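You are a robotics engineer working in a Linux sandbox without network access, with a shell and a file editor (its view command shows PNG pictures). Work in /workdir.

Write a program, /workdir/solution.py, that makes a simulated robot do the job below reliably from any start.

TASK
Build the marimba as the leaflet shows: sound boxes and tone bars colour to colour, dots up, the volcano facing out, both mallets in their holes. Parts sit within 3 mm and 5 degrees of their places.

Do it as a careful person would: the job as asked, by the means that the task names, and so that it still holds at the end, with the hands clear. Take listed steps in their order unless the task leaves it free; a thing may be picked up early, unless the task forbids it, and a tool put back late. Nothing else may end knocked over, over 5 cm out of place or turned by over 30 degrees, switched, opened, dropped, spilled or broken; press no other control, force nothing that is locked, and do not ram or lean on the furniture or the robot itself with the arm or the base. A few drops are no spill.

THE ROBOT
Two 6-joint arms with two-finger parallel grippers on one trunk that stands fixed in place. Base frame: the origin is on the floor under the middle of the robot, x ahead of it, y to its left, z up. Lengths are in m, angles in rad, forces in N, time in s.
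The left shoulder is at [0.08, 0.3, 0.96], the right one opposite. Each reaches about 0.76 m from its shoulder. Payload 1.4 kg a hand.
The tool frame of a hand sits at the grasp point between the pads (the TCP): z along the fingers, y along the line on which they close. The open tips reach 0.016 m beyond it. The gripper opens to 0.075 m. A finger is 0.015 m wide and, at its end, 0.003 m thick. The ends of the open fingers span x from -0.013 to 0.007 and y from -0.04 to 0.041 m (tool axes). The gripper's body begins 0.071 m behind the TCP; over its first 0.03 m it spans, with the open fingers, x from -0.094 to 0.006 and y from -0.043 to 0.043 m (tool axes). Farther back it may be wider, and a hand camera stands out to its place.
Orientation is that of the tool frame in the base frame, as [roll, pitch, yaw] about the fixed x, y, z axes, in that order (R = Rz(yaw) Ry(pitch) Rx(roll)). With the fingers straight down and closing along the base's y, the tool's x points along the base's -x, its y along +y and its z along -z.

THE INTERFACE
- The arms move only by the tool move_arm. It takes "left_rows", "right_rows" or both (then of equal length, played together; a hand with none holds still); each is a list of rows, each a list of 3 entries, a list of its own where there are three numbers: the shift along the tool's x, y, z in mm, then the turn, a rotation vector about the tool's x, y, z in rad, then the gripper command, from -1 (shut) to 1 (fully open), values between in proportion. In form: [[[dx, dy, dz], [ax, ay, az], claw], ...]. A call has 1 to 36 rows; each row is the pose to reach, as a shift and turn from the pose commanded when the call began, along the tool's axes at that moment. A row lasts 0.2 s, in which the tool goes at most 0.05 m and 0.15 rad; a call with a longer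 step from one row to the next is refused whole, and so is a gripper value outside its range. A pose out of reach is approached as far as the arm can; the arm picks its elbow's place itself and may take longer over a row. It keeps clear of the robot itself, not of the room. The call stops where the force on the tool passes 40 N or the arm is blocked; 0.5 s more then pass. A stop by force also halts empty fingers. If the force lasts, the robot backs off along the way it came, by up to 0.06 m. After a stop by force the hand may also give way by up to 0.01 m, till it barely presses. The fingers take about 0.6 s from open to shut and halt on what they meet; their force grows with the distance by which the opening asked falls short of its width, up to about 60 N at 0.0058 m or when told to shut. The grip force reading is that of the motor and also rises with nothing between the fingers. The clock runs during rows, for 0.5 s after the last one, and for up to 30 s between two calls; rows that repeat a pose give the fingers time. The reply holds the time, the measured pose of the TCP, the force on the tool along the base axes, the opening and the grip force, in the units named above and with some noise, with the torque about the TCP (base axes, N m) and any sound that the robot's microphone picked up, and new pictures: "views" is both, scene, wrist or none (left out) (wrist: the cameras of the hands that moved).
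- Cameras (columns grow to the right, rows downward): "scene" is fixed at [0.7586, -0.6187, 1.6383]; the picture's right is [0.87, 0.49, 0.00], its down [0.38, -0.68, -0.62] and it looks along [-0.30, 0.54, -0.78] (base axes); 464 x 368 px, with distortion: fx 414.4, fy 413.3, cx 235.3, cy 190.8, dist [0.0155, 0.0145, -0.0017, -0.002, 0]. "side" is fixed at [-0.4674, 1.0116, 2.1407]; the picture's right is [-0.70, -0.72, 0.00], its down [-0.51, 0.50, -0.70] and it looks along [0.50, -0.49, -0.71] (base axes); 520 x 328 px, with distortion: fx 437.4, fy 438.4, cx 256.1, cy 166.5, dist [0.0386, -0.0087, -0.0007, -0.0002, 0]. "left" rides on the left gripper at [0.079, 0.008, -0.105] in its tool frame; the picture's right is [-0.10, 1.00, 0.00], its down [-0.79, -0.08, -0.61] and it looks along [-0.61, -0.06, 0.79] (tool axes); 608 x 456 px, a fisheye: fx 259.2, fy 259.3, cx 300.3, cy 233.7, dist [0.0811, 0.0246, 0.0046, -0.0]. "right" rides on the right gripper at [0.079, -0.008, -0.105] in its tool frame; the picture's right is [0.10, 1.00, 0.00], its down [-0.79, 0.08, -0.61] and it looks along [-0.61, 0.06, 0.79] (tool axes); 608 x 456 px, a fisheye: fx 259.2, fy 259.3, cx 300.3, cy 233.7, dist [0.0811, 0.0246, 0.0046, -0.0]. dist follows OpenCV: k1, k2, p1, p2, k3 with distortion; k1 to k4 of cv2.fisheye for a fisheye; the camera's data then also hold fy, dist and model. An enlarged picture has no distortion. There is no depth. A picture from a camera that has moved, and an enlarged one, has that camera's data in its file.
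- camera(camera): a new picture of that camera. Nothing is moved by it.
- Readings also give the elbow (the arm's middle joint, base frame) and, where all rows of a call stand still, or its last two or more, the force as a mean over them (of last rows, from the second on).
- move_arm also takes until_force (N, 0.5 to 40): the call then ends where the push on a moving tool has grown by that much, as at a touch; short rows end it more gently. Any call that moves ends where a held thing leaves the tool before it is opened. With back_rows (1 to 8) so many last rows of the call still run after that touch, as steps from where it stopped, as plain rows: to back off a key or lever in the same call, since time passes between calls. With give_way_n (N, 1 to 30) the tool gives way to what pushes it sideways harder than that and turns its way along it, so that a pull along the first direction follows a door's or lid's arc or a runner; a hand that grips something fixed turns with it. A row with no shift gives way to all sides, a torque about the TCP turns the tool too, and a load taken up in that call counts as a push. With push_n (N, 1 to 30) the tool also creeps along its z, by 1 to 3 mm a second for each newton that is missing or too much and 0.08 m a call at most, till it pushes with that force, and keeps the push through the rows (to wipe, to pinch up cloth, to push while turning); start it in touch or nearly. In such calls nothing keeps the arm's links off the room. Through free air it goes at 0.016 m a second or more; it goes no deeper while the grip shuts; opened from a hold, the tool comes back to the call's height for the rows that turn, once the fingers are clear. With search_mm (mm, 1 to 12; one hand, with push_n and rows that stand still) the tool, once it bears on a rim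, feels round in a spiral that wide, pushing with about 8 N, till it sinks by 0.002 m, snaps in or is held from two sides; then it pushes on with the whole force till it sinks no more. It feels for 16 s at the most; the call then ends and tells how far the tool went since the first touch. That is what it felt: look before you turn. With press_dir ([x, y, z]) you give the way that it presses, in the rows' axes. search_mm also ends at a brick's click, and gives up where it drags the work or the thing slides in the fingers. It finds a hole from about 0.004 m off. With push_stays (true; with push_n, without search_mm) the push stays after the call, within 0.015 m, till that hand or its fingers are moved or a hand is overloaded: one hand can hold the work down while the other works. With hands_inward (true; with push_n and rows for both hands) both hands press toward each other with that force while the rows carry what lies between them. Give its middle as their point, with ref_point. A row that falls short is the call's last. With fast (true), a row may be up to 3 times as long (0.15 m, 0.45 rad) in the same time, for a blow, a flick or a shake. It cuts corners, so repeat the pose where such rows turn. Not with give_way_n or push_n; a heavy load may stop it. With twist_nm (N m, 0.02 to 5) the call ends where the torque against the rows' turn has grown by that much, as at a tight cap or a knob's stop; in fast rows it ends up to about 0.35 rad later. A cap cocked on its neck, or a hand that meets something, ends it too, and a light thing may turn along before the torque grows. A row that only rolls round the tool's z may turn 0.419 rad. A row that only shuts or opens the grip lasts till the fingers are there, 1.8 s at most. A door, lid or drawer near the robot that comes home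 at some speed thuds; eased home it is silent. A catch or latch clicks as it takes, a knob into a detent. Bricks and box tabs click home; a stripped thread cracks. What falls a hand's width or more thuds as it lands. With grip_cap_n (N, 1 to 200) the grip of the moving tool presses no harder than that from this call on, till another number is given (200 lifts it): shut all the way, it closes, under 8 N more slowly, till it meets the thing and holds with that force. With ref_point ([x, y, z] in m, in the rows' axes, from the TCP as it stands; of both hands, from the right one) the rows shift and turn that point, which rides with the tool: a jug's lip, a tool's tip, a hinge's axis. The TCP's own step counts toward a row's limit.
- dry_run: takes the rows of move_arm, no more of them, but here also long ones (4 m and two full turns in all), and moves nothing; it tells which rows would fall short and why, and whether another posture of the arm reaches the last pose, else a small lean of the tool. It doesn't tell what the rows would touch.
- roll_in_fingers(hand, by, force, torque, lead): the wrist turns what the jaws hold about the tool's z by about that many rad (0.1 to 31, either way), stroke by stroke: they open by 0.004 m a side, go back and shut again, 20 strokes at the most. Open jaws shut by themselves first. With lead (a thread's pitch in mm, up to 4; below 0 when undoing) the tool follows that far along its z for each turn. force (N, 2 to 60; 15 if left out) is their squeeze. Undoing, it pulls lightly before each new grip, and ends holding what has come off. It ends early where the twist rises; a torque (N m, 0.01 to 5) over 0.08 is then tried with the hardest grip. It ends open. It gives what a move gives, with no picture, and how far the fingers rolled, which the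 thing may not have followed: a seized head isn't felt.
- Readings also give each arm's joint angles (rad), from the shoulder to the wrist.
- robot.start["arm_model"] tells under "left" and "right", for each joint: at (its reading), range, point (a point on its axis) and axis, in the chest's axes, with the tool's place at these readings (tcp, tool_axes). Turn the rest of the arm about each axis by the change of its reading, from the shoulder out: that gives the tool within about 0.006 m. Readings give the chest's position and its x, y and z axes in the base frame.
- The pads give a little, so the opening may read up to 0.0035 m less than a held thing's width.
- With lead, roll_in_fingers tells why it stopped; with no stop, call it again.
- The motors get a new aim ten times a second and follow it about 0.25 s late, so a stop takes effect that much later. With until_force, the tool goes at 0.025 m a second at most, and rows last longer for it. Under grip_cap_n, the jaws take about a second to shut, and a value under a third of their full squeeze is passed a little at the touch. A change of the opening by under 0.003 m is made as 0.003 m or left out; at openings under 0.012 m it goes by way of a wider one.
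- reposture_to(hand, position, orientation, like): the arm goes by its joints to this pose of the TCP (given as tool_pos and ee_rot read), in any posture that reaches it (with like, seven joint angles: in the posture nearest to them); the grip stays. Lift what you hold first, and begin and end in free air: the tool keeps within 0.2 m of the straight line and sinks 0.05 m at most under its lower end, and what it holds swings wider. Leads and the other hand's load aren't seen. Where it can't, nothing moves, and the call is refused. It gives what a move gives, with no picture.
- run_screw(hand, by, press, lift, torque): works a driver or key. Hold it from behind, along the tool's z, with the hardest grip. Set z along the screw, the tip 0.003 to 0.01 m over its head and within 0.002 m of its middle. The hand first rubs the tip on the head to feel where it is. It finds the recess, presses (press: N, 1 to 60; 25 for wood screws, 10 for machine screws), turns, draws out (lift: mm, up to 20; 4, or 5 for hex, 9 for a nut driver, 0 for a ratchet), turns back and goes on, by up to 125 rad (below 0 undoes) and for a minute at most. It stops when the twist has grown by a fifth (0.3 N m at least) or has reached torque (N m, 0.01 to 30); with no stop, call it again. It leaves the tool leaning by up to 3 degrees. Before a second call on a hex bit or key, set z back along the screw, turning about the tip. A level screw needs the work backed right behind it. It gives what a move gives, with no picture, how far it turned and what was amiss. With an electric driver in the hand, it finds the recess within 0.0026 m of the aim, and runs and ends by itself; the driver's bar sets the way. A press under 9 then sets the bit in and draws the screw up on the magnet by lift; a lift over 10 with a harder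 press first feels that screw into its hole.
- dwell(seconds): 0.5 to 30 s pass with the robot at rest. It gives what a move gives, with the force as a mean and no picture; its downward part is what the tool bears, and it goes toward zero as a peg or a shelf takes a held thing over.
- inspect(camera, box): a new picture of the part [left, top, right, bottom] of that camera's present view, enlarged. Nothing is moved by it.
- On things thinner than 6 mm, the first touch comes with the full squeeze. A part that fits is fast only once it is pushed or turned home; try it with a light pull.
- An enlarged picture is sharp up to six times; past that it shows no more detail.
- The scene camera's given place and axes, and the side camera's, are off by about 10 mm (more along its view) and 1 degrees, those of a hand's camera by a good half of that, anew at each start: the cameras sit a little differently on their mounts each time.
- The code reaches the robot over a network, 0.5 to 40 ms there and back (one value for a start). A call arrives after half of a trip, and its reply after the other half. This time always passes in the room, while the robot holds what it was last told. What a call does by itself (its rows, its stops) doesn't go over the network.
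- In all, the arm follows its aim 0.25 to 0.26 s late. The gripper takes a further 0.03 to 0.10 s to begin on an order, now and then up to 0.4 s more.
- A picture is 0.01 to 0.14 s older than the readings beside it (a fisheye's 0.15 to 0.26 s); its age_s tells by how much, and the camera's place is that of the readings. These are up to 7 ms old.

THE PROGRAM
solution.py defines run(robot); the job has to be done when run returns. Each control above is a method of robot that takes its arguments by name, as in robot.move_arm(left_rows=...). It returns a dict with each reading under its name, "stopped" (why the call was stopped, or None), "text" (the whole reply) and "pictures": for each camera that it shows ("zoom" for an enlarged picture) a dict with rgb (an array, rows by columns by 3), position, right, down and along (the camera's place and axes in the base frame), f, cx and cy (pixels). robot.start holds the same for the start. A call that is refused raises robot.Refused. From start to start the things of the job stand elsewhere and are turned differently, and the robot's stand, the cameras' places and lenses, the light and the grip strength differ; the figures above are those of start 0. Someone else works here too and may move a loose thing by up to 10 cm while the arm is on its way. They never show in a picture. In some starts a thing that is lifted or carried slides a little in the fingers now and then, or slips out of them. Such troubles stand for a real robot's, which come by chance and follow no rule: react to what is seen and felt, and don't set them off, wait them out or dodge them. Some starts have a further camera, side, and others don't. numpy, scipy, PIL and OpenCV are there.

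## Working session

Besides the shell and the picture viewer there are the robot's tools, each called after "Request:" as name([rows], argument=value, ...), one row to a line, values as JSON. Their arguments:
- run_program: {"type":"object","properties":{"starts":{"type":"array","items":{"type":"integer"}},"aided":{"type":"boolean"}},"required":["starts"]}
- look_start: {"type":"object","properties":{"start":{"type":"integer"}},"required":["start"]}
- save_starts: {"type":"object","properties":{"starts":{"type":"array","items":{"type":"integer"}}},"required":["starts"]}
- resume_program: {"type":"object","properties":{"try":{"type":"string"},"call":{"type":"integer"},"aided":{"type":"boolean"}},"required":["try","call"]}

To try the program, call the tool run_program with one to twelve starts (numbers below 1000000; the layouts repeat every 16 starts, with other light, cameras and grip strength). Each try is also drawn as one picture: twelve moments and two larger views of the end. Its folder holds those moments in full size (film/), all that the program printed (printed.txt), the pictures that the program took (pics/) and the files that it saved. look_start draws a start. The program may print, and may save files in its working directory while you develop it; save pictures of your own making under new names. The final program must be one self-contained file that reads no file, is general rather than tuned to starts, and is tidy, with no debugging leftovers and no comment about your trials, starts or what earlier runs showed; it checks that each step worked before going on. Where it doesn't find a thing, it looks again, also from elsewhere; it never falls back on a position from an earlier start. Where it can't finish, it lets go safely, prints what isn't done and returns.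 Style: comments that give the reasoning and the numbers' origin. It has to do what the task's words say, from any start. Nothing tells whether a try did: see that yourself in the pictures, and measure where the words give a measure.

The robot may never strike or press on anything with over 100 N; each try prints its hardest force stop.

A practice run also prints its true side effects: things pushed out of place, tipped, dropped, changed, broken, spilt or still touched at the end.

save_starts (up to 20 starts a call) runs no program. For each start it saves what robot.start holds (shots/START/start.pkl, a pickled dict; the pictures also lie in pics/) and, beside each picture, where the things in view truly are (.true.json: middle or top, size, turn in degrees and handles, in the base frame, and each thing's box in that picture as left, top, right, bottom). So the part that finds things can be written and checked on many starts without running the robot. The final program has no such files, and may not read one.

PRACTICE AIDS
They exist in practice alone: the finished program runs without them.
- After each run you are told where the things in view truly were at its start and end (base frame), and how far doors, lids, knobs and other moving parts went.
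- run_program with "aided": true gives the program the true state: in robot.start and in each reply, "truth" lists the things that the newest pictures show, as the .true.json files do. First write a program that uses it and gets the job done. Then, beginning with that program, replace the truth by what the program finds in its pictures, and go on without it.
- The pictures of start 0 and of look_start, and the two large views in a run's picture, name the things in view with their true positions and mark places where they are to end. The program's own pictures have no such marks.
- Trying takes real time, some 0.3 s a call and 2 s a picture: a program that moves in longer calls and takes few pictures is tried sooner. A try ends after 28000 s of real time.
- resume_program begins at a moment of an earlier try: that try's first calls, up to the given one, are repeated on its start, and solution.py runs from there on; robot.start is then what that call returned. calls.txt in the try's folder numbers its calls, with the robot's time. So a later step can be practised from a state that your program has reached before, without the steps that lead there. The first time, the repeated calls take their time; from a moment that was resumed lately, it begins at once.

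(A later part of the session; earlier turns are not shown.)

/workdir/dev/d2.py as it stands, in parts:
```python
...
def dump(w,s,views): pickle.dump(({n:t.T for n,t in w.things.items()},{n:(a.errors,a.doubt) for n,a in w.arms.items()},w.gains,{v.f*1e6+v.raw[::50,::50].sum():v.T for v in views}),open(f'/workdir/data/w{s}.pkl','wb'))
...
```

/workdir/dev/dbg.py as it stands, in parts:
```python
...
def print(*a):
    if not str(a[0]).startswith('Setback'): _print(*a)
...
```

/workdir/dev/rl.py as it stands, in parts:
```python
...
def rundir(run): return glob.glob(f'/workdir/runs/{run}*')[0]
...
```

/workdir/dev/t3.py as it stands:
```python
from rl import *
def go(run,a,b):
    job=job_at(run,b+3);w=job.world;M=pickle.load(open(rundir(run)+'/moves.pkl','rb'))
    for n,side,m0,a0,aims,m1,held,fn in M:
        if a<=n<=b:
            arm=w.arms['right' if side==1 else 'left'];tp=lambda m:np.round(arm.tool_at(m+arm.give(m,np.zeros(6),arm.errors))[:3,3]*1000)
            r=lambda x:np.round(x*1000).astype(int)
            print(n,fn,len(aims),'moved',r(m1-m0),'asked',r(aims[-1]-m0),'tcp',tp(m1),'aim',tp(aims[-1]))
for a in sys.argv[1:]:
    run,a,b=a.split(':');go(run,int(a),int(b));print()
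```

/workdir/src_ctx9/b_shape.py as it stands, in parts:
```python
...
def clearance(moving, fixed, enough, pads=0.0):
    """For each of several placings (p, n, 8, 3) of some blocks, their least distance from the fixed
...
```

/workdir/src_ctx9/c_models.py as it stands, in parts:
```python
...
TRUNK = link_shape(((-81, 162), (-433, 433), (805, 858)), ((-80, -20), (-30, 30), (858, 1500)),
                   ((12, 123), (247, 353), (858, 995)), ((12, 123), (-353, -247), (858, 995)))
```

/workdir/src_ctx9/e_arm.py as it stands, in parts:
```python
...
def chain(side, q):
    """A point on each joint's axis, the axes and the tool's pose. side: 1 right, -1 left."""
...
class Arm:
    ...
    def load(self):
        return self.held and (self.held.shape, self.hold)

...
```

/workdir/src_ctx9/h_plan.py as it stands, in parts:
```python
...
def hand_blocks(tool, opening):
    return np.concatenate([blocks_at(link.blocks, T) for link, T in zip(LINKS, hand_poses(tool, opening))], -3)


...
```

```bash
cd /workdir/dev; export OMP_NUM_THREADS=1; python t3.py 019_start30:553:600 | cut -c1-170
```

```text
553 follow 26 moved [-1556  -989   841   215    80 -1278] asked [-1567 -1011   862   232    96 -1293] tcp [ 212.  495. 1057.] aim [ 202.  491. 1056.]
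555 follow 36 moved [ 1874   731   166 -1062   422  -638] asked [ 1879   768   206 -1154   365  -599] tcp [367.  10. 823.] aim [359.  18. 796.]
559 follow 9 moved [ 15   4  19 -33  39   0] asked [  28   90   64 -167  -60   41] tcp [366.  11. 822.] aim [350.  24. 772.]
560 settle 3 moved [ 0 -4  0  2  0  1] asked [ 13   0   0 -37 -99  42] tcp [366.  11. 823.] aim [355.  33. 814.]
561 settle 3 moved [  0  -1  -1 -10 -55  11] asked [  14    0    0  -42 -102   44] tcp [362.  19. 820.] aim [355.  34. 816.]
562 settle 3 moved [ -1   0   0  -7 -27   3] asked [ 15   0   0 -28 -45  30] tcp [361.  23. 818.] aim [355.  34. 817.]
563 follow 8 moved [   1   79   12 -112    1    0] asked [  14  106   50 -136  -16   26] tcp [365.  29. 788.] aim [350.  23. 766.]
564 follow 4 moved [ -3  14   2  -2 -12  -1] asked [  7  58  33   0 -39  25] tcp [363.  27. 780.] aim [345.  16. 752.]
565 follow 4 moved [-42 -30  52  -8  -7 -35] asked [-33 -35 101   9 -38 -24] tcp [370.   4. 781.] aim [351.  -7. 768.]
566 follow 4 moved [  2 -25  48 -36 -14 -11] asked [ 19 -37 106 -32 -62  -3] tcp [365.   1. 781.] aim [342.  -6. 768.]
567 follow 4 moved [-31 -38  68 -50 -31 -26] asked [-20 -42 116 -25 -58  -8] tcp [366. -12. 781.] aim [345. -25. 767.]
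568 follow 4 moved [-21 -30  57 -28  -2 -17] asked [ -8 -31 106  -1  -3   1] tcp [366. -27. 782.] aim [346. -43. 769.]
569 follow 4 moved [-18 -27  53 -25  -1 -18] asked [ -5 -29 103  -2 -16   0] tcp [364. -41. 782.] aim [343. -55. 768.]
570 follow 4 moved [-18 -22  44 -27  -8 -16] asked [ -6 -29 101  -9 -32  -2] tcp [364. -52. 781.] aim [341. -66. 768.]
571 follow 4 moved [-12 -19  35 -21 -12 -15] asked [ -1 -23  89   3 -35   2] tcp [362. -59. 781.] aim [339. -73. 767.]
572 follow 7 moved [-18 -83 -39 117  -3  -9] asked [  -8 -113  -46  135    0  -14] tcp [369. -62. 814.] aim [369. -56. 826.]
577 follow 22 moved [-458   44 -570 1002 -299  775] asked [-451   52 -548 1006 -313  802] tcp [ 367. -173.  899.] aim [ 358. -170.  892.]
581 follow 7 moved [  6  17  67 -95   5   2] asked [  27   33  121 -128   22   28] tcp [ 368. -172.  876.] aim [ 356. -170.  859.]
582 settle 3 moved [  1   0 -23  54  -1   0] asked [20  0  0 64  0 26] tcp [ 362. -173.  883.] aim [ 351. -170.  879.]
583 settle 3 moved [  0   1 -21  33   0   1] asked [21  0  0 37  0 28] tcp [ 361. -174.  888.] aim [ 351. -169.  884.]
584 settle 3 moved [  0   0 -17  17   0   2] asked [23  0  0 30  0 29] tcp [ 362. -173.  892.] aim [ 351. -168.  889.]
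585 follow 7 moved [   0   -2   73 -120    1    2] asked [  21    0  129 -158   18   23] tcp [ 368. -171.  873.] aim [ 358. -170.  860.]
586 follow 4 moved [ -32   40 -129  -30   11  -18] asked [ -34   63 -115  -85   35  -41] tcp [ 414. -170.  887.] aim [ 423. -173.  874.]
587 follow 4 moved [  1  53 -79  86  -7 -13] asked [ 11  84 -38  71 -13 -30] tcp [ 412. -169.  886.] aim [ 401. -169.  866.]
588 follow 4 moved [-15  53 -63  78 -19  -9] asked [-19  91 -24  70 -13 -25] tcp [ 409. -174.  883.] aim [ 398. -181.  860.]
589 follow 4 moved [ -1  57 -89  81   0  -5] asked [-13  97 -42 -22  40 -26] tcp [ 411. -174.  883.] aim [ 422. -183.  854.]
590 follow 4 moved [ -5  56 -87  78 -13 -13] asked [ -22   97  -41 -106   46  -31] tcp [ 412. -174.  884.] aim [ 443. -183.  849.]
591 follow 4 moved [ 0 -3  4 -5 -1  0] asked [ -22  -13   76 -259   74  -23] tcp [ 412. -174.  884.] aim [ 459. -183.  863.]
592 follow 4 moved [-1 -2  2 -6  0 -1] asked [ -27   -4   64 -329   91  -28] tcp [ 413. -174.  884.] aim [ 479. -182.  862.]
593 follow 4 moved [ 0  1 -2 -5  0 -2] asked [ -31    6   48 -392  106  -33] tcp [ 415. -174.  883.] aim [ 499. -181.  863.]
594 follow 4 moved [-2  3 -5 -3  1  0] asked [ -37   50   32 -453  121  -24] tcp [ 417. -174.  883.] aim [ 516. -182.  849.]
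595 follow 8 moved [  4 -44 -72 104  -3   9] asked [  21 -100  -31   98    0   28] tcp [ 412. -172.  919.] aim [ 404. -168.  932.]
```

```bash
cd /workdir/dev; export OMP_NUM_THREADS=1; cat rl.py | head -40; cat > t6.py <<'E'
from rl import *
run='019_start30';M=pickle.load(open(rundir(run)+'/moves.pkl','rb'));r=lambda x:np.round(x*1000).astype(int)
for n,side,m0,a0,aims,m1,held,fn in M:
    if n in (555,):
        print(r(m0),r(a0))
        tl=chain(side,aims)[2];c=clearance(hand_blocks(tl,np.zeros(len(tl)))[:, :],TRUNK.blocks,.1)
        for a,t,cc in zip(aims,tl,c): print(r(a),r(t[:3,3]),r(cc))
        print(r(m1))
        pickle.dump((a0,aims),open('/workdir/data/a555.pkl','wb'))
E
python t6.py; grep -rhi "out of reach\|fell short\|falls short" ../runs/*/printed.txt ../runs/*/log.txt 2>/dev/null | cut -c1-300 | sort | uniq -c | sort -rn | head
```

```text
from d2 import *
exec(open('/workdir/dev/dbg.py').read().replace('Arm.send=send',''),lib.__dict__)
lib.TRACE=lambda *a:0
np.set_printoptions(precision=2,suppress=True,linewidth=170)
def rundir(run): return glob.glob(f'/workdir/runs/{run}*')[0]
class Fake:
    Refused=Exception
    def __init__(s,run): s.run=run;s.queue=[]
    def inspect(s,camera,box): return {'pictures':{'zoom':load_pic(s.queue.pop(0))}}
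def job_at(run,n=None):
    f=sorted(glob.glob(rundir(run)+'/ck/*.pkl'));f=f[-1] if n is None else [x for x in f if int(x[-8:-4])<=n][-1]
    return lib.load_job(f,Fake(run))
def pic_files(run): return sorted(glob.glob(rundir(run)+'/pics/*zoom*.png'))
_keys={}
def look_at(run,n):
    "things and views of the look that ended at call n"
    T,V,G=pickle.load(open(rundir(run)+f'/looks/{n:04d}.pkl','rb'));SHP=lib.shape_names();things={k:Thing(k,SHP[k],t) for k,t in T.items()};views=[]
    keys=_keys.setdefault(run,{})
    for cam,VT,f,c,R,O,key in V:
        if key not in keys:
            for f in sorted(pic_files(run),key=lambda f:abs(int(os.path.basename(f).split('_')[0])-n)):
                if f not in keys.values(): keys[cv2.imread(f)[::40,::40].sum()]=f
                if key in keys: break
        v=View(load_pic(keys[key]),cam,None,G[cam]);v.T=VT;v.riders=[Thing('robot',s,t) for s,t in zip(LINKS,R)];v.others=[Thing('robot',s,t) for s,t in zip(LINKS*2,O)];views.append(v)
    return things,views
def looks_of(run): return [int(f[-8:-4]) for f in sorted(glob.glob(rundir(run)+'/looks/*.pkl'))]
def show(run,ns,out='/workdir/v/s.png',H=400,names=None,raw=False):
    rows=[]
    for n in ns:
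        n=min(looks_of(run),key=lambda k:abs(k-n));things,views=look_at(run,n);sc=list(things.values());so=[t for t in sc if t.name not in('table','trunk','leaflet') and (not names or t.name in names)];ims=[]
        for v in views:
            k=H/v.size[1];im=cv2.resize(v.raw[:,:,::-1],None,fx=k,fy=k,interpolation=cv2.INTER_AREA) if raw else overlay(v,so,sc,scale=k,spacing=4/k)
            ims.append(np.ascontiguousarray(im[:H]))
        cv2.putText(ims[0],str(n),(5,20),0,.7,(0,255,255),2);rows.append(np.hstack([np.pad(i,((0,H-len(i)),(0,0),(0,0))) for i in ims]))
    W=max(1600,max(r.shape[1] for r in rows));lines=[[]]
    for r in rows:
        if sum(x.shape[1] for x in lines[-1])+r.shape[1]>W: lines.append([])
        lines[-1].append(r)
    lines=[np.hstack(l) for l in lines];W=max(l.shape[1] for l in lines)
    cv2.imwrite(out,np.vstack([np.pad(l,((0,0),(0,W-l.shape[1]),(0,0))) for l in lines]))
[-904  -96 1582 1470 1564   17] [-910 -122 1611 1479 1585    3]
[-812  -55 1547 1417 1599  -26] [ 233 -491 1059] 100
[-733  -33 1536 1390 1618  -55] [ 253 -487 1057] 100
[-654  -10 1524 1362 1638  -84] [ 272 -482 1055] 100
[-575   12 1513 1334 1658 -113] [ 293 -474 1053] 100
[-496   35 1501 1307 1677 -143] [ 313 -464 1051] 100
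[-418   57 1490 1279 1697 -172] [ 333 -452 1050] 100
[-339   80 1478 1252 1717 -201] [ 353 -438 1048] 100
[-260  102 1467 1224 1736 -231] [ 372 -421 1046] 100
[-181  125 1455 1197 1756 -260] [ 390 -403 1045] 100
[-102  147 1443 1169 1776 -289] [ 406 -382 1043] 100
[ -23  170 1432 1142 1795 -319] [ 422 -359 1042] 100
[  55  192 1420 1114 1815 -348] [ 436 -334 1040] 100
[ 134  215 1409 1087 1835 -377] [ 448 -307 1039] 100
[ 213  237 1397 1059 1854 -406] [ 457 -279 1037] 100
[ 292  260 1386 1032 1874 -436] [ 465 -249 1036] 100
[ 371  282 1374 1004 1894 -465] [ 470 -217 1034] 100
[ 449  305 1362  977 1913 -494] [ 472 -185 1033] 100
[ 528  327 1351  949 1933 -524] [ 472 -152 1032] 100
[ 607  350 1339  922 1953 -553] [ 469 -118 1030] 100
[ 680  370 1329  897 1971 -580] [ 463  -86 1029] 100
[ 715  381 1323  884 1980 -593] [ 459  -71 1028] 100
[ 731  385 1321  879 1984 -599] [ 457  -64 1028] 100
[ 775  425 1415  838 1985 -620] [441 -53 984] 100
[ 820  466 1471  797 1986 -642] [428 -39 952] 100
[ 864  506 1528  757 1987 -663] [413 -29 921] 100
[ 908  546 1584  716 1988 -685] [396 -21 891] 100
[ 948  583 1635  679 1989 -704] [379 -16 864] 100
[ 968  601 1660  661 1989 -714] [370 -15 852] 100
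[ 977  609 1672  652 1989 -718] [366 -15 846] 100
[1004  632 1724  565 2032 -644] [359 -12 828] 100
[1018  644 1751  520 2054 -623] [356 -11 820] 100
[1024  649 1762  501 2063 -614] [354 -11 817] 100
[ 988  662 1777  396 1972 -595] [363   0 802] 100
[ 979  669 1785  342 1943 -586] [366   7 796] 100
[ 976  672 1788  316 1929 -581] [368  11 794] 100
[ 976  672 1788  316 1929 -581] [368  11 794] 100
[ 971  635 1748  408 1986 -621]
      1 right hand out of reach, approached as far as the arm can: row 1 (row 1: joint 4 at its end (1 is at the shoulder); short by 0.033 m and 0.0 rad)
      1 [304 t545 r1046] SETBACK the left arm was stopped: out of reach
      1 [288 t494 r985] SETBACK the right arm was stopped: out of reach
      1 [267 t443 r918] SETBACK the right arm was stopped: out of reach
      1 ['t: 32.2', "right hand out of reach, approached as far as the arm can: row 24 (row 24: the arm would meet the robot's body; short by 0.006 m and 0.0 rad)", "right joints allow a turn about the tool's z of: [0.0, 0.0]"] None ['right_grip_force', 'right_joint angles', 'right_elbow', 'right hand out o
      1 ['stopped', 'text', 't', 'left_tool_pos', 'left_ee_rot', 'left_force', 'left_moment', 'left_width', 'left_grip_force', 'left_joint angles', 'left_elbow', 'right_tool_pos', 'right_ee_rot', 'right_force', 'right_moment', 'right_width', 'right_grip_force', 'right_joint angles', 'right_elbow', 'right ha
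```

```bash
cd /workdir; cat src/c_models.py; cd dev; export OMP_NUM_THREADS=1; python rl.py 019_start30 536 552 580 600 H300
```

```text
# ======================================================================================
# The kit, the furniture and the robot's own links, in mm, as measured in pictures of them
# ======================================================================================

TABLE_TOP = 0.74
DECK, RAIL, PIN_TOP, SILL = 117.0, 142.5, 161.0, 73.0
FINGER_TIP, MALLET_FOOT = 12.0, 29.0


def slot_x(k):
    """Where note k (0: red) sits along the frame: red at the tall wall, pink at the mallets' block."""
    return (k - 3.5) * 46


def bar_length(k):
    return 190 - 9 * k


def box_length(k):
    return 120 - 7 * k


def rail_y(x):
    """The rails run under the bars' nodes, which lie 0.224 of a bar's length from its ends."""
    return 0.276 * bar_length(x / 46 + 3.5)


def slotted(ends, middles, half_x, half_y, zs):
    """The webs of a plate between a row of slots."""
    xs = [ends[0]] + [x + side * half_x for x in middles for side in (-1, 1)] + [ends[1]]
    return [(cuboid(span, (-half_y, half_y), zs), "wood") for span in zip(xs[::2], xs[1::2])]


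def disc(x, y, z, radius, paint):
    return lathe(x, y, [(radius, z), (radius, z + 0.1)], 14), paint, "round"


def frame_shape():
    """x runs from the tall wall to the block; the panel's guides are on the -y side."""
    wall, deck_z = cuboid((-219, -201), (-84.5, 84.5), (0, RAIL)), (DECK - 9.5, DECK)
    pieces = [(wall, "dark"), (cuboid((-92, 92), (-89.4, -70), (SILL - 7, SILL)), "dark")]
    pieces += [(cuboid((200, 241.5), (-70, 70), zs), "dark") for zs in ((83, DECK), (0, 27.5))]
    pieces += slotted((-201, 200), slot_x(np.arange(8)), 14.7, 18.7, deck_z)
    blocks = [wall, pieces[1][0], cuboid((200, 241.5), (-70, 70), (0, DECK)), cuboid((-201, 200), (-70, 70), deck_z)]
    for s in (-1, 1):
        rail = np.array([(x, s * rail_y(x) + dy, z) for x in (-201, 200) for dy in (-5.3, 5.3) for z in (DECK, RAIL)])
        felt = np.c_[rail[:, :2], np.tile([RAIL, RAIL + 0.05], 4)]
        stretcher = cuboid((-201, 200), (s * 50, s * 66), (8, 24))
        pieces += [(rail, "wood"), (felt, "felt"), (stretcher, "dark"), disc(222, s * 32, DECK, 4.8, "hole"),
                   (cuboid((-201, 200), (s * 18.7, s * 70), deck_z), "wood"),
                   (cuboid((200, 241.5), (s * 52, s * 70), (27.5, 83)), "dark"),
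                   (cuboid((s * 81.7, s * 92), (-89.4, -70), (SILL, DECK)), "dark")]
        pieces += [(cuboid((s * 68.3, s * 81.7), ys, (SILL, DECK)), "dark") for ys in ((-89.4, -86), (-76.6, -70))]
        blocks += [rail, stretcher, cuboid((s * 68, s * 92), (-89.4, -70), (SILL, DECK))]
        for x in slot_x(np.arange(8)):
            y = s * rail_y(x)
            pieces.append((lathe(x, y, [(2.3, RAIL), (2.3, PIN_TOP - 4), (1.2, PIN_TOP - 0.5)], 8), "brass", "round"))
            blocks.append(cuboid((x - 2.5, x + 2.5), (y - 2.5, y + 2.5), (RAIL, PIN_TOP)))
    return Shape(pieces, blocks)


def rack_shape():
    pieces = [(cuboid((-240, 240), (-36, 36), (0, 6)), "wood")]
    pieces += slotted((-240, 240), (np.arange(8) - 3.5) * 50, 15.8, 19.9, (39, 49))
    for s in (-1, 1):
        pieces += [(cuboid((-240, 240), (s * 19.9, s * 30), (6, 49)), "wood"), disc(s * 222, 0, 49, 4.9, "hole")]
    return Shape(pieces, [pieces[0][0], cuboid((-240, 240), (-30, 30), (0, 49))])


def bar_shape(k):
    """The origin is in the middle, the dot on the +z side."""
    half = bar_length(k) / 2
    holes = [disc(0, s * rail_y(slot_x(k)), z, 3.5, "hole") for s in (-1, 1) for z in (6, -6.1)]
    return Shape([(cuboid((-15, 15), (-half, half), (-6, 6)), "bar"), disc(0, 0, 6, 10.7, COLOURS[k])] + holes)


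def box_shape(k):
    """The origin is in the middle, the collar and the mouth at the +z end."""
    top, colour = box_length(k) / 2, COLOURS[k]
    collar = frustum((15, 23, top - 20), (15, 23, top))
    body = frustum((2.3, 3.3, -top), (14, 18.4, 20 - top), (14, 18.4, top - 20))
    band, mouth = frustum((14.1, 18.5, top - 48), (14.1, 18.5, top - 36)), frustum((10.6, 14.8, top), (10.6, 14.8, top + 0.1))
    return Shape([(collar, colour), (body, "wood"), (band, colour), (mouth, "hole")], [collar, body[4:], body[:8]])


def panel_pieces(middle=0):
    """The picture is on the -y side; middle is the height of the panel's middle."""
    def painted(outline, paint, style=""):
        return [(x, y, z + middle) for x, z in outline for y in (-4.1, -4)], paint, style

    return [(cuboid((-80, 80), (-4, 4), (middle - 31, middle + 31)), "cream"),
            painted(grid((-78, 78), (-24, -14.5)), "maroon"),
            painted([(-46.5, -11.5), (-12, 20.5), (-2.5, 20.5), (31.5, -11.5)], "pine"),
            painted([(7.5, -11.5), (28.5, 8), (49.5, -11.5)], "pine"),
            painted(lathe(41, 17.5, [(6, 0)])[:, :2], "red", "round")]


def stand_pieces():
    return [(cuboid((-49.5, 49.5), ys, zs), "wood")
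            for ys, zs in (((-25, 25), (0, 6)), ((-17.3, -4.8), (6, 24.6)), ((4.8, 17.3), (6, 24.6)))]


def mallet_shape():
    """The origin is at the foot of the stick."""
    head = lathe(0, 0, [(8.5, 172), (12.8, 177), (12.8, 191), (7.5, 196)], 16)
    return Shape([(lathe(0, 0, [(3.9, 0), (3.9, 172)]), "stick", "round"), (head, "head", "round")],
                 [cuboid((-4, 4), (-4, 4), (0, 172)), cuboid((-12.5, 12.5), (-12.5, 12.5), (172, 196))])


def finger_shape(side):
    """Cross-sections (xs, ys, z) in the tool's frame with the jaws shut. What the hand's camera
    can't see of a finger, its broad root, is only in the blocks, and so is some reserve."""
    def wedges(sections):
        rings = [grid(xs, ys, (z,)) * [1, side, 1] for xs, ys, z in sections]
        return [np.vstack(pair) for pair in zip(rings, rings[1:])]

    seen = wedges([((-4.6, 6), (-0.5, 3), FINGER_TIP), ((-28.7, 6), (0.9, 6.9), -12), ((-62, 6), (3, 23), -51),
                   ((-62, 6), (3.7, 25), -64)])
    blocks = wedges([((-5, 6.5), (0, 3.2), FINGER_TIP + 0.5), ((-30, 6.5), (0, 7.2), -12), ((-50, 6.5), (1, 16), -33),
                     ((-97, 6.5), (2, 23), -48), ((-97, 6.5), (3, 27), -66)])
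    return Shape([(piece, "robot") for piece in seen], blocks)


def link_shape(*cuboids):
    return Shape([(cuboid(*spans), "robot", "mute") for spans in cuboids])


def seat(x, y, z):
    return shift(MM * np.array([x, y, z], float))


FRAME, RACK = frame_shape(), rack_shape()
BARS, BOXES = [bar_shape(k) for k in range(8)], [box_shape(k) for k in range(8)]
PANEL, MALLET = Shape(panel_pieces(), [panel_pieces()[0][0]]), mallet_shape()
STAND, STANDING_PANEL, IN_STAND = Shape(stand_pieces()), Shape(stand_pieces() + panel_pieces(41)), seat(0, 0, 41)
LEAFLET = Shape([([(x, y + dy, z) for x in (-210, 210) for y, z in ((0, 0), (149, 265)) for dy in (0, 2)], "paper")],
                [[(x, y, z) for x in (-210, 210) for z, ys in ((0, (-1, 180)), (265, (148, 180))) for y in ys]])
TABLE = Shape([(cuboid((0, 720), (-800, 800), (-30, 0)), "table", "mute")])
FINGERS = [finger_shape(side) for side in (-1, 1)]
# The hand is its plate, its round motor (two crossed blocks), the camera and the camera's stalk.
HAND = link_shape(((-94, 6), (-43, 43), (-87, -64)), ((-73, -15), (-18, 18), (-200, -87)),
                  ((-62, -26), (-29, 29), (-200, -87)), ((-85, -72), (-17, 17), (-109, -87)),
                  ((73, 101), (-22, 22), (-133, -103)), ((-15, 73), (-8, 8), (-124, -112)))
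WRIST = link_shape(((-30, 30), (-36, 36), (44, 104)), ((30, 100), (-28, 28), (-28, 28)), ((0, 70), (-32, 32), (20, 74)))
FOREARM_LINK = link_shape(((-34, 34), (-38, 38), (-34, 34)), ((-90, -30), (-28, 28), (0, 230)))
UPPER_LINK = link_shape(((-30, 30), (-36, 36), (125, 264)))
TRUNK = link_shape(((-81, 162), (-433, 433), (805, 858)), ((-80, -20), (-30, 30), (858, 1500)),
                   ((12, 123), (247, 353), (858, 995)), ((12, 123), (-353, -247), (858, 995)))
```

View /workdir/v/s.png

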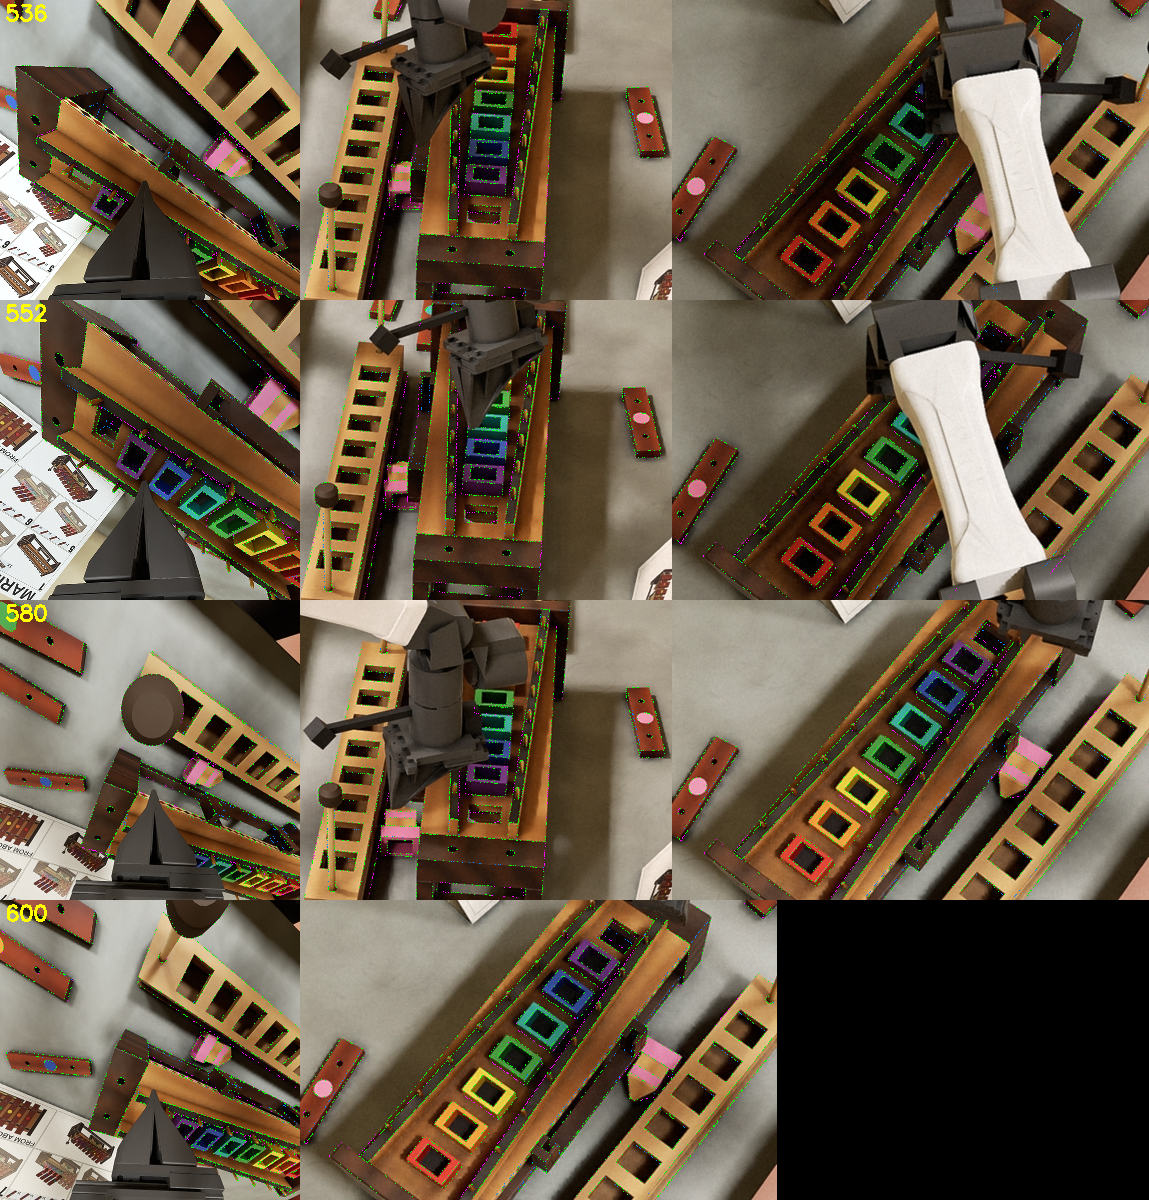

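```bash
cd /workdir/dev; export OMP_NUM_THREADS=1; python t3.py 019_start29:455:523 | grep -v settle | cut -c1-170; grep -n "haul\|nudged\|SETBACK\|DO" ../runs/019_start29/log.txt | sed -n '/push frame/,$p' | cut -c1-150 | head -60
```

```text
455 follow 8 moved [-25 -41 -34  93  -2 -24] asked [-33 -87 -52 109 -20 -37] tcp [556. 231. 859.] aim [561. 233. 887.]
462 follow 11 moved [ -25   86   17 -594  -56 -789] asked [ -32  116   35 -618  -76 -806] tcp [692. 264. 856.] aim [689. 266. 834.]
466 follow 7 moved [  1  28  46 -68   0  -9] asked [  0  54  67 -97 -21 -17] tcp [691. 264. 830.] aim [688. 261. 810.]
467 follow 4 moved [  1  12  14 -21   0   7] asked [  0  34  30 -46 -21  24] tcp [690. 263. 820.] aim [686. 260. 804.]
468 follow 4 moved [ 25 -27  49 -31 -14  35] asked [ 79 -64  76 -18 -63  52] tcp [685. 243. 822.] aim [674. 201. 835.]
469 follow 4 moved [  6 -20  37 -25  30  21] asked [ 70 -61  75 -22 -22  33] tcp [683. 244. 823.] aim [671. 195. 834.]
470 follow 4 moved [  9 -30  57 -44  29   7] asked [ 94 -60  82 -22 -52   2] tcp [680. 242. 826.] aim [664. 177. 833.]
471 follow 4 moved [ 17 -18  23 -11  -5   4] asked [ 112  -31   42   25 -117    9] tcp [677. 231. 830.] aim [653. 154. 828.]
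472 follow 4 moved [ 22 -15  24 -17  -3  47] asked [ 127  -20   56   31 -123   59] tcp [673. 215. 831.] aim [638. 134. 819.]
473 follow 4 moved [ 21 -16  25 -21  10   3] asked [ 134  -10   71   44 -114    3] tcp [671. 204. 834.] aim [624. 120. 808.]
474 follow 4 moved [ 25 -25  51 -46  28  19] asked [ 143    5   84   74 -120   24] tcp [667. 193. 836.] aim [605. 106. 793.]
476 follow 4 moved [ -6  -3  12 -26  10  18] asked [ 151  100   69  181 -148   30] tcp [669. 197. 837.] aim [562.  98. 737.]
477 follow 28 moved [-1021 -1099   410  1280   323   743] asked [-1026 -1113   424  1304   347   760] tcp [ 191.  486. 1059.] aim [ 181.  482. 1058.]
481 follow 22 moved [ 1328   712  -486  -498   323 -1958] asked [ 1334   747  -525  -514   346 -1975] tcp [ 574.  153. 1027.] aim [ 584.  149. 1027.]
484 follow 22 moved [-1329  -707   484   500  -314  1958] asked [-1334  -725   500   521  -334  1974] tcp [ 189.  488. 1058.] aim [ 186.  478. 1058.]
485 follow 17 moved [  959   489  -382  -194  -224 -1684] asked [  966   508  -422  -203  -242 -1685] tcp [ 510. -275. 1025.] aim [ 520. -268. 1031.]
487 follow 9 moved [ 358  233  -87 -325  548 -302] asked [ 367  260 -140 -321  568 -304] tcp [ 595. -157. 1006.] aim [ 602. -151. 1013.]
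490 follow 22 moved [-1315  -709   481   503  -314  1976] asked [-1331  -737   485   545  -336  1991] tcp [ 220. -499. 1051.] aim [ 212. -488. 1055.]
491 follow 24 moved [  914  1167  -465 -1391  -799  -935] asked [  922  1199  -490 -1421  -820  -947] tcp [684. 196. 852.] aim [689. 188. 848.]
495 follow 7 moved [  1  47   7 -54   0  -4] asked [  7  77  25 -87 -22 -13] tcp [685. 196. 829.] aim [678. 189. 809.]
496 follow 5 moved [ -1  12   1 -17  -2   6] asked [  0  42  20 -46 -22  22] tcp [685. 196. 823.] aim [678. 192. 803.]
497 follow 4 moved [ 23 -19  55  -9   3  28] asked [ 78 -57  66 -30 -57  50] tcp [672. 181. 815.] aim [664. 139. 840.]
498 follow 8 moved [-23 -14 -94 125 -10 -25] asked [ -29  -60 -112  146  -32  -33] tcp [681. 194. 841.] aim [686. 196. 876.]
505 follow 12 moved [  67  -47 -270  785  419   -7] asked [  75  -16 -301  820  438    9] tcp [615. 222. 854.] aim [610. 221. 844.]
509 follow 7 moved [  1  19  49 -63   0   2] asked [  9  43  78 -95  17  16] tcp [615. 222. 832.] aim [610. 220. 811.]
510 follow 5 moved [  1   2  24 -26   0   2] asked [  8  29  43 -51  17  14] tcp [614. 221. 825.] aim [610. 220. 805.]
511 follow 4 moved [ 30   1  -1  -5 -14  29] asked [ 74  28  -2 -43 -74  51] tcp [611. 201. 825.] aim [608. 165. 815.]
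512 follow 4 moved [  7   4 -20   4  14  19] asked [ 62  30 -34 -52 -35  42] tcp [614. 198. 829.] aim [618. 157. 824.]
513 follow 4 moved [ 2 -1  1 -1  3 18] asked [ 83  36 -23 -59 -45  48] tcp [613. 197. 828.] aim [615. 141. 822.]
514 follow 4 moved [ 23   5 -23  -2  16  28] asked [108  43 -31 -64 -77  48] tcp [616. 185. 833.] aim [610. 120. 822.]
515 follow 4 moved [ 21   5 -12 -14   4  28] asked [ 118   54  -19  -55 -105   45] tcp [619. 172. 835.] aim [602.  99. 816.]
516 follow 4 moved [ 44   2  -3 -12   5  31] asked [ 130   71  -22   -1 -119   46] tcp [615. 147. 836.] aim [585.  81. 806.]
517 follow 4 moved [ 14  18 -35  30  -2   0] asked [ 106   95  -38   57 -102    6] tcp [613. 138. 835.] aim [574.  76. 794.]
518 follow 4 moved [  3  14 -31  29   5  33] asked [117 104 -30  22 -89  61] tcp [611. 137. 835.] aim [571.  63. 787.]
519 follow 4 moved [ 20  22 -40   5  14  32] asked [ 143  113  -23  -32 -111   47] tcp [613. 126. 835.] aim [570.  42. 784.]
520 follow 4 moved [ 23  34 -59   7  -7   0] asked [ 154  120  -17  -27 -137    6] tcp [616. 110. 835.] aim [563.  24. 778.]
521 follow 4 moved [ 20  23 -40  13  -3  43] asked [ 161  124   -7   23 -134   63] tcp [614.  96. 833.] aim [545.  10. 768.]
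523 follow 4 moved [  7  36 -76  34  17   2] asked [ 165  137  -14   59 -134    8] tcp [618.  94. 835.] aim [534.   1. 761.]

231:[443 t683 r1426] DO | push frame L(9,-24)
234:[451 t713 r1462] haul [-0.5  4.2 -2.6] [ 2.1 -5.6  0. ] [-16.5, 5.2, -1.7]
235:[452 t714 r1465] haul [-1.5 -6.3 -3.5] [ 2.1 -5.  -0.4] [-17.7, 7.8, 0.8]
236:[453 t715 r1467] haul [  3.3 -15.8  -4.3] [ 1.9 -5.9 -0.8] [-18.1, 9.9, 2.9]
237:[454 t717 r1471] haul [-9.3  8.6 -2.8] [ 2.3 -8.1 -1.4] [-7.0, 7.3, 1.0]
239:[461 t719 r1484] nudged frame went [  6.4 -27.3   0. ] -1deg planned [  8.7 -24.5   0. ] -0deg
247:[461 t719 r1502] DO | push frame L(-44,-120)
249:[468 t746 r1528] haul [ 0.9  4.9 -0.4] [-2.1 -5.6  0. ] [16.7, 7.2, -1.9]
250:[469 t747 r1531] haul [-1.4 -6.6 -1.6] [-1.9 -4.9 -0.1] [15.5, 7.3, 0.0]
251:[470 t748 r1534] haul [ -3.4 -17.5  -3.9] [-2.1 -5.9 -0.3] [14.4, 9.1, -0.3]
252:[471 t750 r1538] haul [ -2.3 -10.8  -7.8] [-2.6 -8.3 -0.8] [13.4, 10.4, 0.9]
253:[472 t751 r1542] haul [-1.8 -4.9 -9.8] [-2.9 -9.8 -1.9] [10.0, 12.5, 2.1]
254:[473 t752 r1546] haul [ -3.9  -5.4 -12.5] [ -3.2 -10.5  -3.3] [6.9, 17.3, 9.8]
255:[474 t754 r1550] haul [ -4.7  -6.7 -14.1] [ -3.7 -11.3  -5. ] [11.3, 13.8, 7.5]
257:[476 t756 r1558] SETBACK the left arm was stopped: stopped in row 5 (left hand): the arm was blocked (hand on something outside); the commanded po
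271:[488 t791 r1634] DO | push frame L(-46,-120)
273:[497 t830 r1688] haul [9.2 2.4 9.8] [-2.1 -5.6  0. ] [11.5, 6.4, -2.8]
275:[504 t833 r1703] nudged frame went [-0.  0.  0.] -0deg planned [ -44.4 -120.9    0. ] 0deg
276:[504 t833 r1703] SETBACK the frame hardly moved
284:[504 t833 r1720] DO | push frame L(-2,-128)
286:[511 t860 r1760] haul [2.4 5.9 0.1] [-0.1 -6.   0. ] [-6.8, 7.8, 2.8]
287:[512 t862 r1763] haul [-0.7 -3.4 -3.4] [ 0.3 -5.2  0. ] [-14.6, 8.7, 0.8]
288:[513 t863 r1766] haul [ -0.2 -15.1  -3.3] [ 0.2 -5.7 -0.5] [-12.8, 13.5, 3.9]
289:[514 t864 r1771] haul [ -2.6 -10.4  -7.6] [ 0.1 -7.8 -0.9] [-16.5, 15.9, 7.5]
290:[515 t866 r1775] haul [ -5.1  -9.  -10. ] [-0.2 -9.2 -2. ] [-11.5, 16.6, 7.5]
291:[516 t867 r1780] haul [ -1.8   3.9 -10.8] [ -1.  -10.5  -3.4] [-8.1, 12.1, 3.4]
292:[517 t868 r1784] haul [ -0.3  -0.8 -10.3] [-1.2 -9.9 -4.9] [-12.3, 15.5, 6.2]
293:[518 t870 r1787] haul [  1.5 -12.5  -9.9] [ -1.2 -10.1  -6.4] [-14.9, 19.0, 10.1]
294:[519 t871 r1792] haul [ -0.1 -11.   -9.7] [ -1.  -11.8  -7.7] [-11.6, 19.4, 9.3]
295:[520 t872 r1797] haul [-4.3 -5.9 -9.4] [ -1.  -13.4  -9.1] [-12.0, 21.5, 14.0]
296:[521 t874 r1803] haul [-2.3 -5.3 -8.4] [ -1.7 -14.2 -10.4] [-5.0, 20.8, 13.6]
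298:[523 t876 r1812] SETBACK the left arm was stopped: stopped in row 4 (left hand): the arm was blocked (hand on something outside); the commanded po
299:[523 t876 r1814] SETBACK the left arm has no clear way
300:[523 t876 r1816] SETBACK the left arm has no clear way
301:[523 t876 r1818] SETBACK the left arm has no clear way
302:[523 t876 r1820] SETBACK the left arm has no clear way
303:[523 t876 r1822] SETBACK the left arm has no clear way
304:[523 t876 r1823] SETBACK the left arm has no clear way
305:[523 t876 r1825] SETBACK the left arm has no clear way
306:[523 t876 r1827] SETBACK the left arm has no clear way
```

```bash
cd /workdir/dev; export OMP_NUM_THREADS=1; grep -n "^\[3[012][0-9] " ../runs/019_start28/log.txt | cut -c1-200; python t3.py 019_start28:303:321 | cut -c1-170; python rl.py 019_start28 308 310 H400; cat rp.py | head -30
```

```text
191:[300 t501 r1107] lined miss 2.3 moved 5.7
192:[305 t505 r1122] doubt rack 0.49/143 colour 3.54
193:[305 t505 r1122] doubt stand 0.36/51 colour 2.10
194:[305 t505 r1122] look r 3 eye [-0.1  0.7  0.8  3.4 -1.1  1.1] frame 0.78/944 0.3; rack 0.49/143 0.2; redB 0.28/77; orangeB 0.67/100 0.4; stand 0.36/51 0.2 
195:[305 t505 r1122] lowered [ 1.  -0.8 -5.6] zmax -5.6
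196:[310 t510 r1131] doubt rack 0.54/163 colour 3.72
197:[310 t510 r1131] doubt purple box 0.41/83 colour 3.24
198:[310 t510 r1131] doubt stand 0.37/51 colour 2.26
199:[310 t510 r1131] look r 3 eye [ 0.2 -0.1 -0.1 -0.   0.8 -0.1] frame 0.79/1064 0.1; purpleB 0.41/83 0.5; orangeB 0.70/216 0.9; stand 0.37/51 0.2 
200:[310 t510 r1131] put orange box [-0.8 -0.2  0.2] 0.6deg
201:[310 t510 r1132] DO | tealB R3.0h
202:[312 t519 r1144] look r 1 eye [-0.4 -0.7 -0.3  1.1 -2.6 -3.5] frame 0.73/35 0.6; tealB 0.93/140 1.1 
203:[319 t529 r1158] reached teal box miss 21.0 room 3.0 open 45 off(tool) [ 6.5 19.2 -0.2] q [0.55, 0.3, 2.6, 0.42, 1.71, -1.1]
204:[321 t533 r1164] SOUND heard: thud
205:[321 t533 r1164] SETBACK the fingers don't get round the teal box
206:[328 t553 r1196] doubt rack 0.46/125 colour 3.07
207:[328 t553 r1196] doubt purple bar 0.46/66 colour 1.22
208:[328 t553 r1196] look r 1 eye [-0.1 -0.1 -0.2  1.4  0.4 -0. ] frame 0.66/458 0.5; rack 0.46/125 0.8; purpleb 0.46/66 1.5 SUS {'teal box'}
306 grip 2 moved [ 1  1  4 -2 -1  0] asked [0 0 0 0 0 0] tcp [514.  83. 874.] aim [515.  83. 876.]
307 follow 9 moved [  58 -153  138   55   24   52] asked [  69 -194  150   79   48   70] tcp [471.  84. 907.] aim [465.  81. 924.]
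311 follow 34 moved [ -283  -717  1466   -76  -421 -1764] asked [ -277  -701  1480   -93  -435 -1775] tcp [ 241. -255.  808.] aim [ 237. -254.  802.]
313 follow 7 moved [ -26   61   49 -158    6  -21] asked [ -32   82   61 -181   24  -32] tcp [ 249. -257.  787.] aim [ 248. -263.  782.]
314 settle 3 moved [ 3 -1  0 -2  0  2] asked [  0   0   0 -27   0   0] tcp [ 249. -256.  787.] aim [ 254. -254.  786.]
315 settle 3 moved [  0   0   0   2   0 -14] asked [  0   0   0   0   0 -25] tcp [ 250. -257.  787.] aim [ 250. -256.  787.]
316 follow 4 moved [ 0 31 -1  3 -2  0] asked [ 0 71  0  0  0  0] tcp [ 245. -259.  782.] aim [ 239. -263.  776.]
317 follow 6 moved [-14 102  41 -54 -14  12] asked [ -24  118   38 -129   21    0] tcp [ 223. -273.  760.] aim [ 240. -272.  756.]
318 settle 3 moved [ 0 -2 -9 14  2 -2] asked [  0   0 -46 -67  40 -22] tcp [ 224. -273.  762.] aim [ 258. -260.  763.]
319 settle 3 moved [ 2  0 -1  2  1  0] asked [  0   0 -37 -80  40 -20] tcp [ 225. -272.  762.] aim [ 258. -260.  764.]
320 grip 2 moved [ 0  0  1  9 -5  2] asked [0 0 0 0 0 0] tcp [ 222. -273.  762.] aim [ 225. -272.  762.]
321 follow 10 moved [  31 -183  -94  204   14   28] asked [  44 -207 -108  216   33   44] tcp [ 242. -255.  810.] aim [ 247. -252.  817.]

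"replay moves: RUN:a:b ..."
from rl import *
for arg in sys.argv[1:]:
    run,a,b=arg.split(':');a,b=int(a),int(b);job=job_at(run,b+4);w=job.world;M=pickle.load(open(rundir(run)+'/moves.pkl','rb'))
    n=max(k for k in looks_of(run) if k<=b);T=pickle.load(open(rundir(run)+f'/looks/{n:04d}.pkl','rb'))[0]
    for k,t in T.items():
        if k in w.things: w[k].T=t
    print('==',arg)
    for n,side,m0,a0,aims,m1,held,fn in M:
        if a<=n<=b:
            arm=w.arms['right' if side==1 else 'left'];q=m1+arm.give(m1,np.zeros(6),arm.errors);tool=arm.tool_at(q);op=float(os.environ.get('OP',45))*MM
            B=arm_blocks(arm,q[None],op)[0];near=[]
            for t in w.scene:
                if t.shape is TABLE: continue
                d=clearance(B[:,None],solid([t]),.008)
                if d.min()<.005: near.append(f'{lib.short(t.name)}#{d.argmin()}:{d.min()*1000:.1f}')
            print(n,fn,len(aims),'tcp',tool[:3,3]*1000,'aim-read',np.round((aims[-1]-m1)*1000).astype(int),'low %.1f'%((B[...,2].min()-TABLE_TOP)*1000),*near)
    print('tool z',tool[:3,2],'y',tool[:3,1])
```

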